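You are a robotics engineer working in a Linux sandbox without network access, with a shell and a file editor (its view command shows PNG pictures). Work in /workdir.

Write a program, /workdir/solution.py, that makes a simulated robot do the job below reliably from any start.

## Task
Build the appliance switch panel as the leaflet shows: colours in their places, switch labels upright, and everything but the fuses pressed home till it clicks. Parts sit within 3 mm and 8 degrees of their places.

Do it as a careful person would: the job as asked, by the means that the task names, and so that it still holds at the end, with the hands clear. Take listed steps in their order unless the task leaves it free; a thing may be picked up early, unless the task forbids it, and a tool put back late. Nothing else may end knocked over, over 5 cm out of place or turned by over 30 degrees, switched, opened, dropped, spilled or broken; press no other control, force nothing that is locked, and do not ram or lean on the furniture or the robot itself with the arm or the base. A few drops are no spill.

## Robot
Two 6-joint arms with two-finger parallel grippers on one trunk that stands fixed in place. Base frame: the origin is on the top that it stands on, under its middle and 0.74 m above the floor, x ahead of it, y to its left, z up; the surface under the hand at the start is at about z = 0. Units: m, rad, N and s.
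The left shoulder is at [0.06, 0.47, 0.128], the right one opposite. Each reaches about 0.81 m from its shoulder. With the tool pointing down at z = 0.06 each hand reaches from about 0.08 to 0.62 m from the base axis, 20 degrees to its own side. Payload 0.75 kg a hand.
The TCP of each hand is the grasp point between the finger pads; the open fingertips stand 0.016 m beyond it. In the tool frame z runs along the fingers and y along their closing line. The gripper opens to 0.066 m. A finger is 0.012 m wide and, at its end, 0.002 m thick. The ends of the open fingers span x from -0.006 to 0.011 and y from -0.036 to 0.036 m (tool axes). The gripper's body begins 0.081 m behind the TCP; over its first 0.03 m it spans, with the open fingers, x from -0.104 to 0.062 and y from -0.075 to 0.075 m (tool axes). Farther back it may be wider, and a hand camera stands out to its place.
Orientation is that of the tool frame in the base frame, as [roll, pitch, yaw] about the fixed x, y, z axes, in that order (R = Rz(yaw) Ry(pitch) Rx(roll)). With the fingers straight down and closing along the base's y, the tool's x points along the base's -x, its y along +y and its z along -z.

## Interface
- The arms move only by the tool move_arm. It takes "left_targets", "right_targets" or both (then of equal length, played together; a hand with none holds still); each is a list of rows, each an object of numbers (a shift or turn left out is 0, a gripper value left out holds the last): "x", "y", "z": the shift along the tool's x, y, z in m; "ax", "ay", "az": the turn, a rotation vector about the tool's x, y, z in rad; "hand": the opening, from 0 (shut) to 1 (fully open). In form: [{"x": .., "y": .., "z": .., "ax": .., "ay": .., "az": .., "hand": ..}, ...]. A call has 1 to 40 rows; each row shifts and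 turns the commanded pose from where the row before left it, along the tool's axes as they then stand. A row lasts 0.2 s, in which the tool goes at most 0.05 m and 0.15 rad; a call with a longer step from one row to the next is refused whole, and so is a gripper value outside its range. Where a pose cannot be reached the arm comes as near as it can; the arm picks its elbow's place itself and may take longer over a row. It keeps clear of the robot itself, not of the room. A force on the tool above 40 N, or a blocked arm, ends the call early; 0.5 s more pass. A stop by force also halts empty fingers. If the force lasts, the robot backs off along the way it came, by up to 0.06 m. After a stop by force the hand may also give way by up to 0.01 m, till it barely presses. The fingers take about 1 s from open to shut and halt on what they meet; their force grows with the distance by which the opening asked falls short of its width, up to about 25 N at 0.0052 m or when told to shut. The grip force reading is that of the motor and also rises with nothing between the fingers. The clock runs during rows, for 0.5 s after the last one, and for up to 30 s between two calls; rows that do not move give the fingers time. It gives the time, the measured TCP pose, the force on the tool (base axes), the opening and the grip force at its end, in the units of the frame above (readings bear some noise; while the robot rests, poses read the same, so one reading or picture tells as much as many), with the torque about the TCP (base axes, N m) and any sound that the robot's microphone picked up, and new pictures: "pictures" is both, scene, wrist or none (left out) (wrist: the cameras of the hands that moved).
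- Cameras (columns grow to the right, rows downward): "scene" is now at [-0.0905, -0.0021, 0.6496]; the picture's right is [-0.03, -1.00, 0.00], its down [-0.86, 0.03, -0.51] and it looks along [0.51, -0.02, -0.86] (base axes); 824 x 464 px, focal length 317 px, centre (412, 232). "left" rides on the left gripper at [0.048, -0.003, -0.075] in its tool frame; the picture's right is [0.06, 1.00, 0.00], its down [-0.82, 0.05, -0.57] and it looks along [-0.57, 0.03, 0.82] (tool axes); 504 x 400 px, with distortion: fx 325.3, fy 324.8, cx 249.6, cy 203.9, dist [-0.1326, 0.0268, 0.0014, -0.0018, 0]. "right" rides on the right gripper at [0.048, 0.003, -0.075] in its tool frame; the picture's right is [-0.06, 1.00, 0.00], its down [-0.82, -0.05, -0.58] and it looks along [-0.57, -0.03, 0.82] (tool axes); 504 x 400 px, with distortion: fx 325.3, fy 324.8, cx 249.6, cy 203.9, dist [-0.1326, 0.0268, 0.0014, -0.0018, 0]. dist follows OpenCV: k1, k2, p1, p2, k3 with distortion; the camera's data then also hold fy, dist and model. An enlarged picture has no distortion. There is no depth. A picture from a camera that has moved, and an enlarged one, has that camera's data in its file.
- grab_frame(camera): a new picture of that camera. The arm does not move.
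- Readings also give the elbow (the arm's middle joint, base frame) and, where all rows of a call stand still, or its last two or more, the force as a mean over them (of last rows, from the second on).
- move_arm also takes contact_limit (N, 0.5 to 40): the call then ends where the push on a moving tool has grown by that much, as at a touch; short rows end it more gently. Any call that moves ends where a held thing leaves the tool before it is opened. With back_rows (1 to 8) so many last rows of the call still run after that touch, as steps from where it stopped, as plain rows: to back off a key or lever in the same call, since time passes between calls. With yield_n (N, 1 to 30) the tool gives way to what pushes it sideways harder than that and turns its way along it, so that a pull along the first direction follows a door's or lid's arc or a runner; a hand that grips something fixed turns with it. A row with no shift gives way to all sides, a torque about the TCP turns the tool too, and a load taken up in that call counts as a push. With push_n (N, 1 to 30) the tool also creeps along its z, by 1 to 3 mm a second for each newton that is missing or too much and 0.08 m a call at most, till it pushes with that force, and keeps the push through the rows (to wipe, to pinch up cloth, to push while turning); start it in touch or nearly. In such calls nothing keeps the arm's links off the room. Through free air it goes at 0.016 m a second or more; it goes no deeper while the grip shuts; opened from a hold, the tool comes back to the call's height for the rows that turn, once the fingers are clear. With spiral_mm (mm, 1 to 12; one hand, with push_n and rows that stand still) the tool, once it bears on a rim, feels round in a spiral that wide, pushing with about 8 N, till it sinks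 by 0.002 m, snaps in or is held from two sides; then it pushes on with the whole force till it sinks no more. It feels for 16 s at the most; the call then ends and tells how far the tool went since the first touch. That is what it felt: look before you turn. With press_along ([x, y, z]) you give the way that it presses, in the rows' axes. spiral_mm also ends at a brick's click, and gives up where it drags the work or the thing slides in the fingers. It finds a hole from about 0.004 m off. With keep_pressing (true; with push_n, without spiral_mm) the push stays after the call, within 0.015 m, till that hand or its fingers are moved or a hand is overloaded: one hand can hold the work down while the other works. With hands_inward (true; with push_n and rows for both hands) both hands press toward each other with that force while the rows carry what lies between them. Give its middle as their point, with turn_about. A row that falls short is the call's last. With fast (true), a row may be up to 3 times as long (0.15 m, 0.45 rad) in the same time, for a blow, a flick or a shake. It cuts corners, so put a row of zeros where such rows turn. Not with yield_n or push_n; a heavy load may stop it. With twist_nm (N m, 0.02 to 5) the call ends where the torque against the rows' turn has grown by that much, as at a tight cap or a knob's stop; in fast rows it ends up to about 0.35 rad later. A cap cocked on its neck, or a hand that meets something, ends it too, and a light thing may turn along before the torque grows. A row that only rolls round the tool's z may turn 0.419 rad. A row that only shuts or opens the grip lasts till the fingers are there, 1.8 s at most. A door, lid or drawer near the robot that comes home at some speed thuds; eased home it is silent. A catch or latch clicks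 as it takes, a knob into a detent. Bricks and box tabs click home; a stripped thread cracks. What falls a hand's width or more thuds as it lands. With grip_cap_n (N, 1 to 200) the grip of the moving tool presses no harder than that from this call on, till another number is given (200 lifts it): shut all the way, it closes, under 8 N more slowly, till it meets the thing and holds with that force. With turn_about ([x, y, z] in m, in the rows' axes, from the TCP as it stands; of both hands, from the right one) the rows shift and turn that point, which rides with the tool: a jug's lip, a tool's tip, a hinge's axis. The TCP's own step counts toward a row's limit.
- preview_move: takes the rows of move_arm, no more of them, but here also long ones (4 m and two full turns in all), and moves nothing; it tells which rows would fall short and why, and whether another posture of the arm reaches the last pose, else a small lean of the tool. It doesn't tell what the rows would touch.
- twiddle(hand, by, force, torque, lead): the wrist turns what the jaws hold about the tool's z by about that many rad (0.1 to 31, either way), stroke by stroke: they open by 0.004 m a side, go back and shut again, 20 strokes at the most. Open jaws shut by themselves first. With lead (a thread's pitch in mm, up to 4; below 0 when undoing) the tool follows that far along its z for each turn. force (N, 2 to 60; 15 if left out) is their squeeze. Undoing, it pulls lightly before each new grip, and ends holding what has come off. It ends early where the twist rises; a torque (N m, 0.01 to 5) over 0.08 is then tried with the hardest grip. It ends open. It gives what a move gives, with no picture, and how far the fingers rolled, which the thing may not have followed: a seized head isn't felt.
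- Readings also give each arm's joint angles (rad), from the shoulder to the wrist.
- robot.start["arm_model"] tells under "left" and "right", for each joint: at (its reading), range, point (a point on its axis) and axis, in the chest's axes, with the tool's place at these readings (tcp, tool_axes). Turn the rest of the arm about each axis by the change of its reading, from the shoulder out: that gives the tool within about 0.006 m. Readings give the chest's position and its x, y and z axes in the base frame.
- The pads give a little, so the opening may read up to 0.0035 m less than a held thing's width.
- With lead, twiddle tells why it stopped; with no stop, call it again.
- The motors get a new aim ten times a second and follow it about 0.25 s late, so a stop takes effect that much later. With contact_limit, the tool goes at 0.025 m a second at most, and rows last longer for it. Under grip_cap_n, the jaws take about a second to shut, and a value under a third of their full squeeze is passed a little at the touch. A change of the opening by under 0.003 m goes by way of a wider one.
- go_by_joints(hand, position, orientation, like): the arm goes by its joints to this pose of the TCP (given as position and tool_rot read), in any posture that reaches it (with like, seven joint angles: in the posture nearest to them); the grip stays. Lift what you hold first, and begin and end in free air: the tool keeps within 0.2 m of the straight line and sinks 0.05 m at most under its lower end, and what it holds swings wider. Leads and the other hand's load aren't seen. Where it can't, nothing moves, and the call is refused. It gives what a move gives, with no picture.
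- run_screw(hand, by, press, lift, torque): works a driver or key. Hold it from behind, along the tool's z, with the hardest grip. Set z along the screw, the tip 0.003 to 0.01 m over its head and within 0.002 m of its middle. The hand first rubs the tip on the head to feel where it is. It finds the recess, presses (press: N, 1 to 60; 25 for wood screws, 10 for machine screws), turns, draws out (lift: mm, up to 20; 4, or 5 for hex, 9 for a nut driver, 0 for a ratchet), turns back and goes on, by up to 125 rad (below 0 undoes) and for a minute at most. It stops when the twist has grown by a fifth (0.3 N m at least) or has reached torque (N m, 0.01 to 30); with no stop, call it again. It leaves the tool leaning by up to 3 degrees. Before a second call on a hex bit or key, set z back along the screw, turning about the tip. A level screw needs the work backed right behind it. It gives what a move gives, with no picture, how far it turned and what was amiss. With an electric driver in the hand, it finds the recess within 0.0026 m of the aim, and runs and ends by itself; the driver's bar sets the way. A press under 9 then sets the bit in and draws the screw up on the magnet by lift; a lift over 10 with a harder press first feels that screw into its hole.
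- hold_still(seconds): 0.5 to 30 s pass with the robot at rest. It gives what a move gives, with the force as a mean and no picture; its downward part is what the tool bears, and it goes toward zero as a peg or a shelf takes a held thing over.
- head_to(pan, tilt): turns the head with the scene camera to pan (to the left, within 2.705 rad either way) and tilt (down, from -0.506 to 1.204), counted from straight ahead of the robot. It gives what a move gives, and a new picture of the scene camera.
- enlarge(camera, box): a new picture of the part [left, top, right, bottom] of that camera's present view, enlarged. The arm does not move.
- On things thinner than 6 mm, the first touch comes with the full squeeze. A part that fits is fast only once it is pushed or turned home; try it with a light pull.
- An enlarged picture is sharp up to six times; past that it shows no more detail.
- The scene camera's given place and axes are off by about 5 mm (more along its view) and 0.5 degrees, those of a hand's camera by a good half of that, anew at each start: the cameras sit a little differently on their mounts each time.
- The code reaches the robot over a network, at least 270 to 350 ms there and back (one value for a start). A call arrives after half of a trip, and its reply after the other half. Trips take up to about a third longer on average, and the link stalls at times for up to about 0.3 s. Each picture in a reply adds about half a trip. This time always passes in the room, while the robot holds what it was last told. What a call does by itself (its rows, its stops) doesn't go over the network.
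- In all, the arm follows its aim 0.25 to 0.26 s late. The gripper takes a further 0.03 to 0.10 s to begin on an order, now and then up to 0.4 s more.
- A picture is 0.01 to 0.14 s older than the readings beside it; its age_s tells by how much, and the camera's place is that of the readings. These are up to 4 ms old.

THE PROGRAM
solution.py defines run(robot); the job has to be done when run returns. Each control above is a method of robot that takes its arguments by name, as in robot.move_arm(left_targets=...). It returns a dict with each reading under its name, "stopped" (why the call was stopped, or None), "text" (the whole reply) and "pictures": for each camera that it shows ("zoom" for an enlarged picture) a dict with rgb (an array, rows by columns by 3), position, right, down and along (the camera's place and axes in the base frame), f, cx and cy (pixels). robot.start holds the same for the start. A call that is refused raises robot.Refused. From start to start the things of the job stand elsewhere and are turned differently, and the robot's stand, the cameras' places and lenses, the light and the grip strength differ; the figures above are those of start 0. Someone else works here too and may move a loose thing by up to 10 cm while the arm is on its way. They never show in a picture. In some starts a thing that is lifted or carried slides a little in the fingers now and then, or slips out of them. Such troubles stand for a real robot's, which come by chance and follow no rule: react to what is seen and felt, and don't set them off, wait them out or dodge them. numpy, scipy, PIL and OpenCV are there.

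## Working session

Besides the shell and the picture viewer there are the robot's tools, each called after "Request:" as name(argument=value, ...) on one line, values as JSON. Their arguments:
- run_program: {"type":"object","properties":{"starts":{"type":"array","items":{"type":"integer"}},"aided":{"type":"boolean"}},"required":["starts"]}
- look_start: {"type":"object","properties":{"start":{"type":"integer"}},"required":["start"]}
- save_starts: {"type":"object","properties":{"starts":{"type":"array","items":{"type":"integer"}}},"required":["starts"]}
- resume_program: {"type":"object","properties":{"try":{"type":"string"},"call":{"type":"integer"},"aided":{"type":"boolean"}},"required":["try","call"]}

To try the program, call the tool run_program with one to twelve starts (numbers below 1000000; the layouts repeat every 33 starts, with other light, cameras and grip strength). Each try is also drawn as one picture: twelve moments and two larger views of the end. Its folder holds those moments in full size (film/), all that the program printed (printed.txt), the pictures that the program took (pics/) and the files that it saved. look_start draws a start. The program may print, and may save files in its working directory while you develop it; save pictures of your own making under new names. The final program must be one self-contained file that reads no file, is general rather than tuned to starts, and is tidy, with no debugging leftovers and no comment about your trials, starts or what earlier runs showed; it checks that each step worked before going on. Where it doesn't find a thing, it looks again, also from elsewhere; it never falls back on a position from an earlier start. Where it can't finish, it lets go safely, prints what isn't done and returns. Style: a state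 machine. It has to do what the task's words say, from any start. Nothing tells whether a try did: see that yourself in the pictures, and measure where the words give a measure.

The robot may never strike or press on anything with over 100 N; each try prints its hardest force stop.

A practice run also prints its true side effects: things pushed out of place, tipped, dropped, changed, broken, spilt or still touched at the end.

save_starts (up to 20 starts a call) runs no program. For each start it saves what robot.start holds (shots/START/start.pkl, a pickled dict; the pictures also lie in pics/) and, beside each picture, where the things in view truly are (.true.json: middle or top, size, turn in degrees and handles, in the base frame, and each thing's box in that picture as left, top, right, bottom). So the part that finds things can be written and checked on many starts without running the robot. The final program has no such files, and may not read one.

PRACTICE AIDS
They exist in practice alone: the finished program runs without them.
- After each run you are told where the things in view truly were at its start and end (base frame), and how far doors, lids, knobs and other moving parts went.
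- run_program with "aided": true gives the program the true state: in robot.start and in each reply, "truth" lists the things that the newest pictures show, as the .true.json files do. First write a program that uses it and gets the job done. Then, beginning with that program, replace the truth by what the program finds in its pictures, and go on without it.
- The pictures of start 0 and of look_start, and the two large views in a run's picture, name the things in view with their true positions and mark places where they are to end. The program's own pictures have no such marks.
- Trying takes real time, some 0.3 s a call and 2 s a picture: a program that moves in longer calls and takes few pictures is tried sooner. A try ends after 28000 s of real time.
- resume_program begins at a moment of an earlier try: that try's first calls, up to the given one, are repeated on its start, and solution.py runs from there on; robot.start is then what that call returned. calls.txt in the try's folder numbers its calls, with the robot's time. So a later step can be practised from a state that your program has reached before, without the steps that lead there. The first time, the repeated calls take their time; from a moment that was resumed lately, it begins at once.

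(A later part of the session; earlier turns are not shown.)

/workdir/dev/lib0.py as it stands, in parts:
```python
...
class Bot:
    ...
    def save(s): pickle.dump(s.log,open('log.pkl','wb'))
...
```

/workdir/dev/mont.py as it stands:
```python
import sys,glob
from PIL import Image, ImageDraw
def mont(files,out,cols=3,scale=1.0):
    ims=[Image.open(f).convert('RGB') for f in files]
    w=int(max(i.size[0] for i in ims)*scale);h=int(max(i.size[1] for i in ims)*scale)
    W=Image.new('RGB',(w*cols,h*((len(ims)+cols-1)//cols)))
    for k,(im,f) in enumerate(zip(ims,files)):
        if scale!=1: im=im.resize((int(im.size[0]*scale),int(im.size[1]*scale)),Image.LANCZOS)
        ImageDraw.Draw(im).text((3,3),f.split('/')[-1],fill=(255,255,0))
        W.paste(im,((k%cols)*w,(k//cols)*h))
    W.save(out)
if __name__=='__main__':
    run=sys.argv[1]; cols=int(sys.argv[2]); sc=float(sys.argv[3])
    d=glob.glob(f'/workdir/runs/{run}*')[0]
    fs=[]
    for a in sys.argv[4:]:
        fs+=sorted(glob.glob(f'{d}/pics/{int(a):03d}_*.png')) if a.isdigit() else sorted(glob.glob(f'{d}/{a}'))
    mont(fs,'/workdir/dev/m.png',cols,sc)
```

Request:
run_program(starts=[0])

```text
start 0: the program ran to its end; ended at 117 s after 73 calls; force stops 0; side effects: none; picture: runs/005_start0/film.png
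truly, at the start (base frame, m): brown fuse middle [0.559, -0.363, 0.019], turned 42.0 degrees; black fuse middle [0.279, -0.433, 0.019], turned -34.0 degrees; brown fuse middle [0.329, -0.119, 0.019], turned 108.0 degrees; red fuse middle [0.541, -0.427, 0.019], turned 38.0 degrees; fuse yoke middle [0.365, 0.235, 0.018], turned -90.0 degrees; fuse cover middle [0.312, -0.306, 0.007], turned 102.0 degrees; switch yoke middle [0.285, 0.235, 0.018], turned -90.0 degrees; switch cover middle [0.549, -0.241, 0.007], turned 76.0 degrees; orange oven switch middle [0.239, 0.101, 0.02], turned 0.0 degrees; orange fuse barrel middle [0.302, 0.408, 0.021], turned -27.0 degrees; fuse cap middle [0.21, -0.103, 0.01], turned 5.0 degrees; blue fridge switch middle [0.576, 0.217, 0.02], turned 7.0 degrees; blue fuse barrel middle [0.658, 0.31, 0.021], turned -176.0 degrees; fuse cap middle [0.211, -0.407, 0.01], turned -100.0 degrees; green washer switch middle [0.369, 0.443, 0.02], turned -157.0 degrees; green fuse barrel middle [0.082, 0.123, 0.021], turned -157.0 degrees
truly, at the end (base frame, m): brown fuse middle [0.559, -0.363, 0.019], turned 42.0 degrees; black fuse middle [0.279, -0.433, 0.019], turned -34.0 degrees; brown fuse middle [0.329, -0.119, 0.019], turned 108.0 degrees; red fuse middle [0.541, -0.427, 0.019], turned 38.0 degrees; fuse yoke middle [0.365, 0.235, 0.018], turned -90.0 degrees; fuse cover middle [0.312, -0.306, 0.007], turned 102.0 degrees; switch yoke middle [0.285, 0.235, 0.018], turned -90.0 degrees; switch cover middle [0.549, -0.241, 0.007], turned 76.0 degrees; orange oven switch middle [0.239, 0.101, 0.02], turned 0.0 degrees; orange fuse barrel middle [0.302, 0.408, 0.021], turned -27.0 degrees; fuse cap middle [0.21, -0.103, 0.01],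 turned 5.0 degrees; blue fridge switch middle [0.576, 0.217, 0.02], turned 7.0 degrees; fuse cap middle [0.211, -0.407, 0.01], turned -100.0 degrees; green washer switch middle [0.369, 0.443, 0.02], turned -157.0 degrees; green fuse barrel middle [0.082, 0.123, 0.021], turned -157.0 degrees; fuse cap middle [0.156, -0.152, 0.01], turned 11.0 degrees
1 left cmd [0.3  0.35 0.2 ] err mm [ 1.6 -1.  -2.6] rot deg [0.03 0.69 0.03] F [4.4, -1.7, 1.3] 
2 right cmd [ 0.48 -0.16  0.16] err mm [-3.5  2.   5.9] rot deg [0.55 0.19 0.28] F [-0.1, -1.2, 1.2] 
7 right cmd [ 0.35 -0.2   0.2 ] err mm [ 2.8  2.5 -6.7] rot deg [-0.21  0.17 -0.09] F [2.7, 4.3, -0.1] 
10 right cmd [ 0.2423 -0.436   0.0434] err mm [ 0.4  2.8 47.7] rot deg [ 1.5  -0.91 -0.55] F [-2.2, -2.1, 2.3] 
14 right cmd [ 0.1992 -0.1415  0.0501] err mm [ 0.4  0.6 48.7] rot deg [ 0.66 -0.48  0.11] F [1.1, 0.4, 1.3] 
18 right cmd [ 0.339  -0.3033  0.0781] err mm [-0.2  2.2 48.1] rot deg [ 0.81 -0.46  0.05] F [0.4, -0.2, 2.0] 
21 right cmd [ 0.3155 -0.3079  0.0955] err mm [ 0.4  0.6 46.3] rot deg [ 0.87 -0.3  -0.08] F [1.1, 0.4, 2.0] 
24 right cmd [ 0.5631 -0.2476  0.0818] err mm [-10.2  -1.   19.9] rot deg [-0.46  2.97  2.  ] F [0.8, 0.4, -1.2] 
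27 right cmd [ 0.368  -0.0969  0.0804] err mm [ -9.9 -10.2  50.8] rot deg [ 0.4  -0.45  2.17] F [0.4, 0.1, 2.6] 
31 right cmd [ 0.288  -0.0969  0.0804] err mm [-12.2 -13.   50.8] rot deg [ 0.52 -0.49  2.48] F [-0.1, -0.7, 2.6] 
35 right cmd [0.242  0.0407 0.0634] err mm [-15.8 -14.3  49.1] rot deg [ 0.38 -0.14  2.13] F [-0.1, 0.8, 1.9] 
37 right cmd [ 0.3 -0.3  0.2] err mm [ -5.2 -11.4  37. ] rot deg [0.19 0.81 2.67] F [-0.8, -0.8, -2.7] 
40 left cmd [0.2682 0.4202 0.0457] err mm [ 1.9 -2.2 33.3] rot deg [-0.8  -1.16 -0.36] F [-1.2, 1.0, 3.4] 
44 left cmd [0.3349 0.4318 0.0457] err mm [ 2.9 -1.2 35. ] rot deg [-1.06 -1.05 -0.07] F [0.2, -0.5, 3.0] 
48 left cmd [0.3782 0.4291 0.0625] err mm [ 2.3 -1.8 34.3] rot deg [-1.29 -0.76 -0.09] F [2.3, -0.9, 1.7] 
52 left cmd [0.242  0.1463 0.0487] err mm [ 3.1 -1.  38.3] rot deg [-1.05 -0.77 -0.02] F [1.1, -0.3, 1.5] 
56 left cmd [0.085  0.1597 0.0444] err mm [ 0.4 -1.3 37.9] rot deg [-1.12 -0.88 -0.22] F [-0.7, -0.9, 2.9] 
60 left cmd [0.085  0.1066 0.0625] err mm [ 0.9 -1.7 35.7] rot deg [-0.92 -0.56 -0.21] F [0.4, -0.8, 2.2] 
64 left cmd [0.392  0.238  0.0871] err mm [ 1.2 -1.3 38.5] rot deg [-0.48 -0.79  0.22] F [0.4, -1.4, 2.7] 
67 left cmd [0.312  0.238  0.0871] err mm [ 1.6  0.7 33.7] rot deg [-0.36 -0.62  0.42] F [0.8, -1.1, 2.3] 
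70 left cmd [0.368  0.2304 0.1045] err mm [ 0.7 -1.2 38. ] rot deg [-0.86 -0.47  0.13] F [1.5, -1.1, 2.3] 
73 left cmd [0.288  0.2304 0.1045] err mm [-0.2 -0.6 28.9] rot deg [0.34 0.09 0.1 ] F [2.7, -3.2, 1.9]
```

```bash
cd /workdir; cat runs/005*/printed.txt | cut -c1-150; ls runs/005*/pics | grep png | tr '\n' ' '
```

```text
1 left cmd [0.3  0.35 0.2 ] err mm [ 1.6 -1.  -2.6] rot deg [0.03 0.69 0.03] F [4.4, -1.7, 1.3] 
2 right cmd [ 0.48 -0.16  0.16] err mm [-3.5  2.   5.9] rot deg [0.55 0.19 0.28] F [-0.1, -1.2, 1.2] 
7 right cmd [ 0.35 -0.2   0.2 ] err mm [ 2.8  2.5 -6.7] rot deg [-0.21  0.17 -0.09] F [2.7, 4.3, -0.1] 
10 right cmd [ 0.2423 -0.436   0.0434] err mm [ 0.4  2.8 47.7] rot deg [ 1.5  -0.91 -0.55] F [-2.2, -2.1, 2.3] 
14 right cmd [ 0.1992 -0.1415  0.0501] err mm [ 0.4  0.6 48.7] rot deg [ 0.66 -0.48  0.11] F [1.1, 0.4, 1.3] 
18 right cmd [ 0.339  -0.3033  0.0781] err mm [-0.2  2.2 48.1] rot deg [ 0.81 -0.46  0.05] F [0.4, -0.2, 2.0] 
21 right cmd [ 0.3155 -0.3079  0.0955] err mm [ 0.4  0.6 46.3] rot deg [ 0.87 -0.3  -0.08] F [1.1, 0.4, 2.0] 
24 right cmd [ 0.5631 -0.2476  0.0818] err mm [-10.2  -1.   19.9] rot deg [-0.46  2.97  2.  ] F [0.8, 0.4, -1.2] 
27 right cmd [ 0.368  -0.0969  0.0804] err mm [ -9.9 -10.2  50.8] rot deg [ 0.4  -0.45  2.17] F [0.4, 0.1, 2.6] 
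31 right cmd [ 0.288  -0.0969  0.0804] err mm [-12.2 -13.   50.8] rot deg [ 0.52 -0.49  2.48] F [-0.1, -0.7, 2.6] 
35 right cmd [0.242  0.0407 0.0634] err mm [-15.8 -14.3  49.1] rot deg [ 0.38 -0.14  2.13] F [-0.1, 0.8, 1.9] 
37 right cmd [ 0.3 -0.3  0.2] err mm [ -5.2 -11.4  37. ] rot deg [0.19 0.81 2.67] F [-0.8, -0.8, -2.7] 
40 left cmd [0.2682 0.4202 0.0457] err mm [ 1.9 -2.2 33.3] rot deg [-0.8  -1.16 -0.36] F [-1.2, 1.0, 3.4] 
44 left cmd [0.3349 0.4318 0.0457] err mm [ 2.9 -1.2 35. ] rot deg [-1.06 -1.05 -0.07] F [0.2, -0.5, 3.0] 
48 left cmd [0.3782 0.4291 0.0625] err mm [ 2.3 -1.8 34.3] rot deg [-1.29 -0.76 -0.09] F [2.3, -0.9, 1.7] 
52 left cmd [0.242  0.1463 0.0487] err mm [ 3.1 -1.  38.3] rot deg [-1.05 -0.77 -0.02] F [1.1, -0.3, 1.5] 
56 left cmd [0.085  0.1597 0.0444] err mm [ 0.4 -1.3 37.9] rot deg [-1.12 -0.88 -0.22] F [-0.7, -0.9, 2.9] 
60 left cmd [0.085  0.1066 0.0625] err mm [ 0.9 -1.7 35.7] rot deg [-0.92 -0.56 -0.21] F [0.4, -0.8, 2.2] 
64 left cmd [0.392  0.238  0.0871] err mm [ 1.2 -1.3 38.5] rot deg [-0.48 -0.79  0.22] F [0.4, -1.4, 2.7] 
67 left cmd [0.312  0.238  0.0871] err mm [ 1.6  0.7 33.7] rot deg [-0.36 -0.62  0.42] F [0.8, -1.1, 2.3] 
70 left cmd [0.368  0.2304 0.1045] err mm [ 0.7 -1.2 38. ] rot deg [-0.86 -0.47  0.13] F [1.5, -1.1, 2.3] 
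73 left cmd [0.288  0.2304 0.1045] err mm [-0.2 -0.6 28.9] rot deg [0.34 0.09 0.1 ] F [2.7, -3.2, 1.9] 
000_left.png 000_right.png 000_scene.png 002_right.png 003_zoom.png 004_zoom.png 005_zoom.png 007_zoom.png 012_right.png 013_zoom.png 017_right.png 018_zoom.png 022_right.png 026_right.png 030_right.png 034_right.png 035_zoom.png 038_right.png 040_zoom.png 043_right.png 044_zoom.png 050_left.png 051_zoom.png 055_left.png 056_zoom.png 060_left.png 061_zoom.png 065_left.png 066_zoom.png 070_left.png 071_zoom.png 075_left.png 076_zoom.png 080_left.png 084_left.png 088_left.png 091_left.png 
```

```bash
cd /workdir; python3 - <<'E'
import pickle,glob,numpy as np
L=pickle.load(open(glob.glob('runs/005*/log.pkl')[0],'rb'))
for d in L:
    if d['n'] in (8,9,10,12,38,39,40):
        a='right' if d['n']<30 else 'left'
        print(d['n'],d['call'],np.round(d['cmd'][a][0],4),d[a+'_position'],d[a+'_joint angles'])
        print([l for l in d['text'].split('\n') if not l.startswith(('left_','right_','chest','head'))])
print(L[10].keys())
L=pickle.load(open(glob.glob('runs/004*/log.pkl')[0],'rb'))
for d in L:
    if d['n'] in (6,8): print([l for l in d['text'].split('\n') if not l.startswith(('left_','right_','chest','head'))])
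E
python3 dev/mont.py 005 2 1.3 3 4 5 7
```

```text
8 move_arm [ 0.35 -0.2   0.2 ] [0.3513, -0.1985, 0.1936] [0.75, 0.143, 0.0, 1.504, 0.0, 1.508, 0.752]
['time: 8.5', "right joints allow a turn about the tool's z of: [2.269, -3.665]"]
9 move_arm [ 0.2423 -0.436   0.12  ] [0.2429, -0.4336, 0.1216] [0.873, -1.148, 0.0, 2.906, -0.829, 0.913, 1.248]
['time: 10.9', "right joints allow a turn about the tool's z of: [1.745, -2.618]"]
10 move_arm [ 0.2423 -0.436   0.0434] [0.2427, -0.4332, 0.0911] [0.895, -1.082, 0.0, 3.009, -0.96, 0.82, 1.459]
['time: 12.0', "right hand out of reach, approached as far as the arm can: row 1 (row 1: the arm would meet the robot's body; short by 0.004 m and 0.0 rad)", "right joints allow a turn about the tool's z of: [0.349, -0.698]"]
12 move_arm [ 0.2423 -0.436   0.12  ] [0.2418, -0.4337, 0.1563] [0.892, -1.176, 0.0, 2.794, -0.766, 1.031, 1.129]
['time: 13.8', "right joints allow a turn about the tool's z of: [1.92, -3.491]"]
38 move_arm [0.3  0.35 0.2 ] [0.2996, 0.352, 0.1986] [0.452, -0.297, 0.0, 1.981, 0.009, 1.459, 0.456]
['time: 59.2', "left joints allow a turn about the tool's z of: [3.491, -2.618]"]
39 move_arm [0.2682 0.4202 0.12  ] [0.2685, 0.4191, 0.1201] [0.159, -1.004, 0.0, 2.864, 0.199, 0.456, -0.243]
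['time: 61.7', "left joints allow a turn about the tool's z of: [2.618, -2.793]"]
40 move_arm [0.2682 0.4202 0.0457] [0.2701, 0.418, 0.079] [0.176, -0.864, 0.0, 2.991, 0.443, 0.171, -0.49]
['time: 62.9', "left hand out of reach, approached as far as the arm can: row 2 (row 2: the arm would meet the robot's body; short by 0.03 m and 0.0 rad)", "left joints allow a turn about the tool's z of: [0.698, -0.698]"]
dict_keys(['stopped', 'text', 'time', 'left_position', 'left_tool_rot', 'left_contact_force', 'left_moment', 'left_grip_width', 'left_grip_force', 'left_joint angles', 'left_elbow', 'right_position', 'right_tool_rot', 'right_contact_force', 'right_moment', 'right_grip_width', 'right_grip_force', 'right_joint angles', 'right_elbow', 'right hand out of reach, approached as far as the arm can', "right joints allow a turn about the tool's z of", 'chest position', 'chest axes', 'head pan, tilt', 'pics', 'call', 'kw', 'n', 'cmd'])
['time: 8.3', 'right hand out of reach, approached as far as the arm can: row 3 (row 3: the arm is stretched; short by 0.013 m and 0.035 rad)', "right joints allow a turn about the tool's z of: [1.92, -4.014]"]
['time: 10.8', "right joints allow a turn about the tool's z of: [1.92, -4.014]"]
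```

View /workdir/dev/m.png

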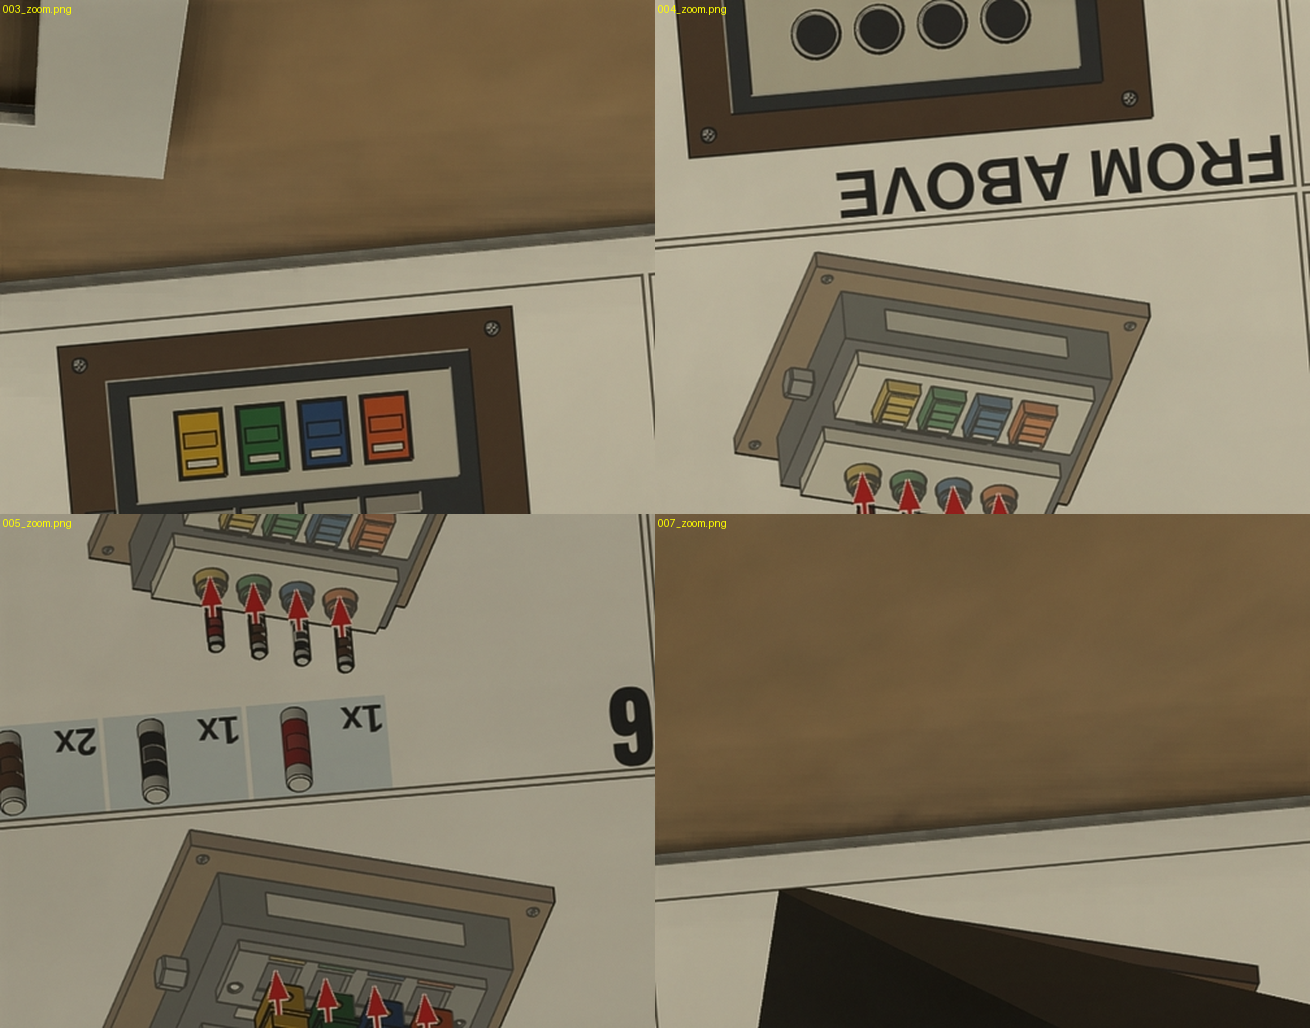

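```bash
cd /workdir; python3 - <<'E'
from PIL import Image
import numpy as np
im=Image.open('runs/005_start0/pics/005_zoom.png').convert('RGB')
c=im.crop((130,30,310,135)).rotate(180).resize((1080,630),Image.BICUBIC)
a=np.array(c).astype(float); a=255*(a/255)**0.6
Image.fromarray(a.astype('uint8')).save('dev/m2.png')
E
python3 dev/mont.py 005 4 0.9 13 18 35 40 44 51 56 61 66 71 76 26
```

```text
(no output)
```

View /workdir/dev/m2.png

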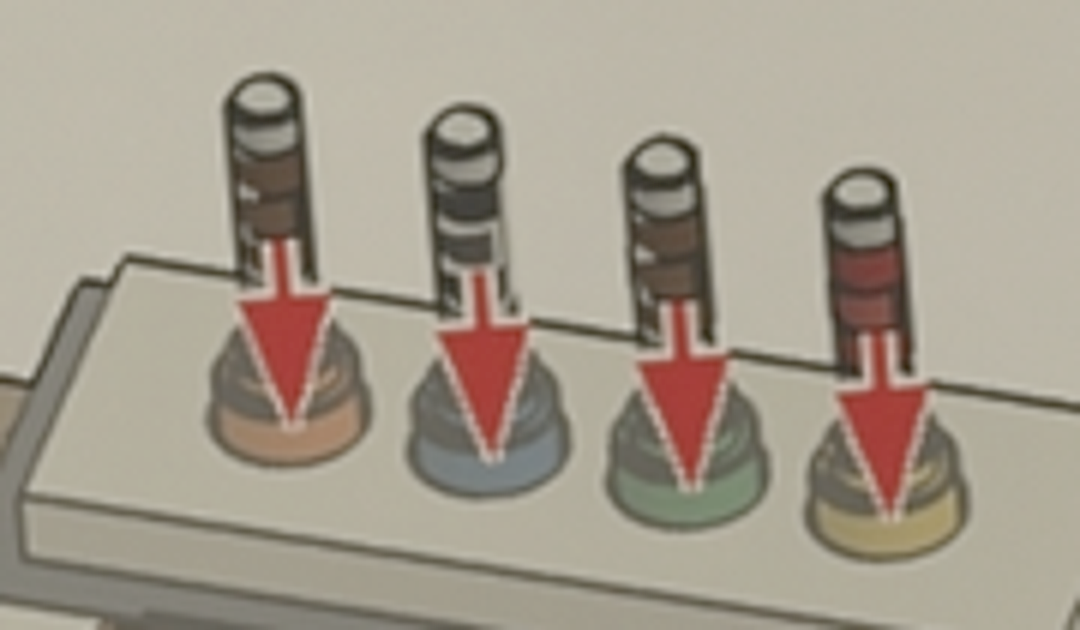

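View /workdir/dev/m.png

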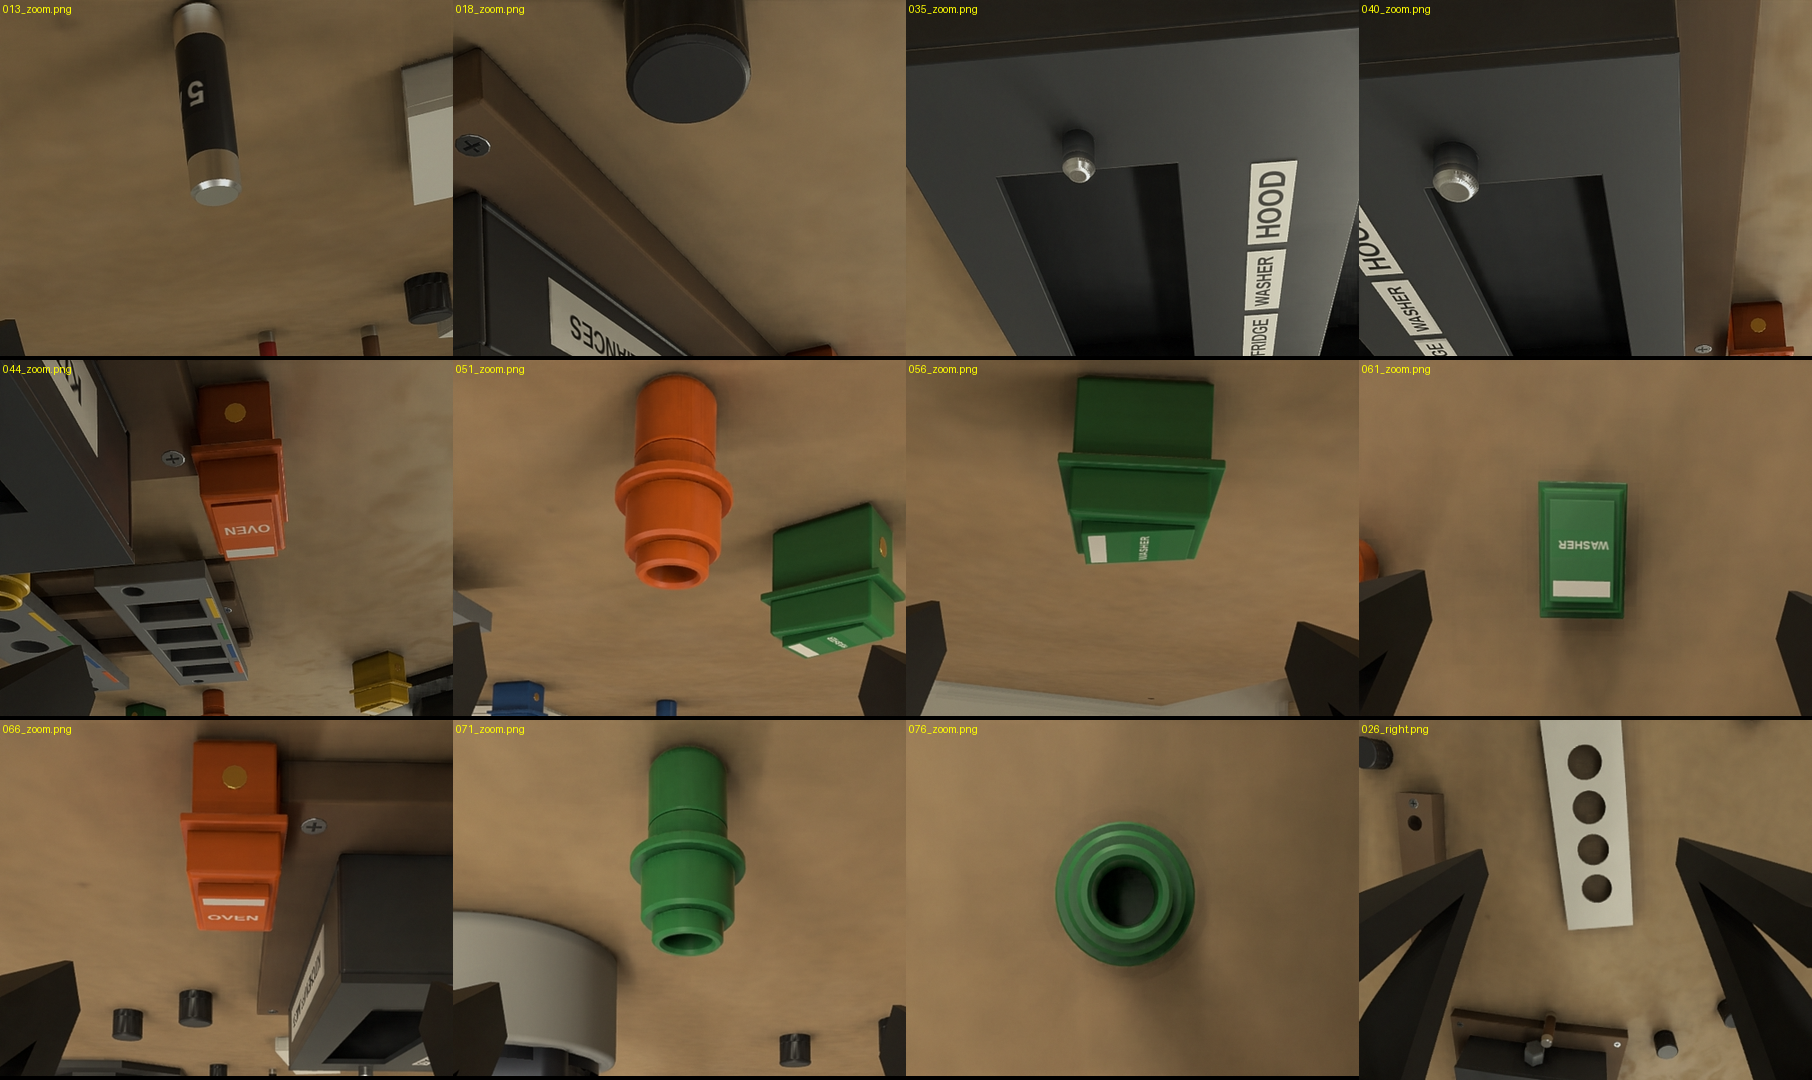

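```bash
cd /workdir
python3 - <<'E'
import json,numpy as np
c=json.load(open('/workdir/runs/003_start0/pics/009_zoom.json'));print(c)
def bp(u,v,z):
    d=np.array(c['along'])+np.array(c['right'])*(u-c['cx'])/c['f']+np.array(c['down'])*(v-c['cy'])/c['f']
    p=np.array(c['position']); return ((p+d*(z-p[2])/d[2])*1000).round(1)
for z in(0.045,0.05,0.055):
    print(z,[bp(*p,z)[:2] for p in [(248,108),(587,108),(605,344),(231,344)]])
print([bp(*p,0.008) for p in [(239,383),(598,383),(218,129),(619,127),(644,421)]],bp(643,428,0))
z=0.05
print([bp(*p,z)[:2] for p in [(302,133),(534,133),(537,188),(299,188),(297,254),(542,254),(545,314),(293,314),(300,212),(354,227),(360,212),(415,227),(421,212),(476,227),(482,211),(537,226)]])
print([bp(*p,z+.01)[:2] for p in [(283,153),(552,153),(277,260),(560,260)]])
c=json.load(open('/workdir/runs/003_start0/pics/010_zoom.json'))
z=0.022
print([bp(*p,z)[:2] for p in [(264,163),(523,163),(517,229),(247,229),(267,195),(308,195),(360,195),(412,195),(465,195),(506,195),(292,195),(324,195),(282,223),(321,228)]])
print([bp(*p,z)[:2] for p in [(232,281),(507,281),(498,353),(214,353),(240,301),(490,301),(267,291),(304,291),(293,343),(254,343),(322,291),(359,291),(250,348),(292,353)]])
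print([bp(*p,0.004)[:2] for p in [(271,379),(457,379),(478,243),(301,243)]],[bp(*p,0.014)[:2] for p in [(297,368),(310,368),(409,368),(422,368)]])
c=json.load(open('/workdir/runs/003_start0/pics/011_zoom.json'))
print([bp(*p,0.02)[:2] for p in [(257,212),(462,212),(464,236),(258,236)]],bp(258,251,0))
E
python3 dev/mont.py 005 3 1.2 22 30 80 84 88 91
```

```text
{'position': [-0.0885, -0.0001, 0.6518], 'right': [-0.0016, -1.0, 0.0], 'down': [-0.8418, 0.0014, -0.5398], 'along': [0.5398, -0.0009, -0.8418], 'f': 1471.9, 'cx': 421.3, 'cy': 287.7, 'age_s': 0.049}
0.045 [array([414.2,  91.1]), array([413.9, -89. ]), array([268.5, -88.5]), array([268.8,  90.3])]
0.05 [array([410. ,  90.4]), array([409.8, -88.2]), array([265.6, -87.8]), array([265.8,  89.5])]
0.055 [array([405.9,  89.6]), array([405.6, -87.5]), array([262.6, -87. ]), array([262.9,  88.8])]
[array([268. ,  90.3,   8. ]), array([267.7, -88.8,   8. ]), array([429.7, 112.5,   8. ]), array([ 430.8, -111.4,    8. ]), array([ 246.4, -110. ,    8. ])] [ 246.7 -110.6    0. ]
[array([393.2,  61.2]), array([393. , -59.6]), array([357.4, -59.6]), array([357.6,  61.3]), array([317.2,  60.5]), array([317. , -60.3]), array([282.3, -60.1]), array([282.5,  60.9]), array([342.7,  60.1]), array([333.4,  32.8]), array([342.6,  30. ]), array([333.4,   2.3]), array([342.6,  -0.7]), array([333.3, -28.1]), array([343.1, -31.3]), array([333.9, -58.6])]
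[array([372.3,  69.3]), array([372.1, -67.2]), array([307.,  69.]), array([306.8, -67.8])]
[array([384.5, 313.7]), array([384.3, 161.7]), array([337.5, 160. ]), array([337.8, 313.3]), array([361.5, 307. ]), array([361.4, 283.4]), array([361.4, 253.3]), array([361.3, 223.3]), array([361.3, 192.7]), array([361.3, 169. ]), array([361.4, 292.6]), array([361.4, 274.1]), array([341.9, 294.3]), array([338.4, 271.4])]
[array([303. , 313.9]), array([302.8, 161.6]), array([257.4, 161.1]), array([257.6, 313.3]), array([290.1, 306.6]), array([289.9, 169.4]), array([296.5, 293.2]), array([296.5, 272.8]), array([263.7, 272.2]), array([263.7, 293.2]), array([296.5, 262.8]), array([296.4, 242.4]), array([260.7, 294.6]), array([257.6, 271.5])]
[array([251.4, 287.4]), array([251.2, 186.1]), array([339.9, 186.1]), array([340.1, 288.8])] [array([252.8, 270.4]), array([252.8, 263.4]), array([252.7, 210. ]), array([252.7, 203. ])]
[array([ 450.4, -151.2]), array([ 450.1, -323.1]), array([ 424.4, -319.3]), array([ 424.6, -149.4])] [ 424.7 -152.5    0. ]
```

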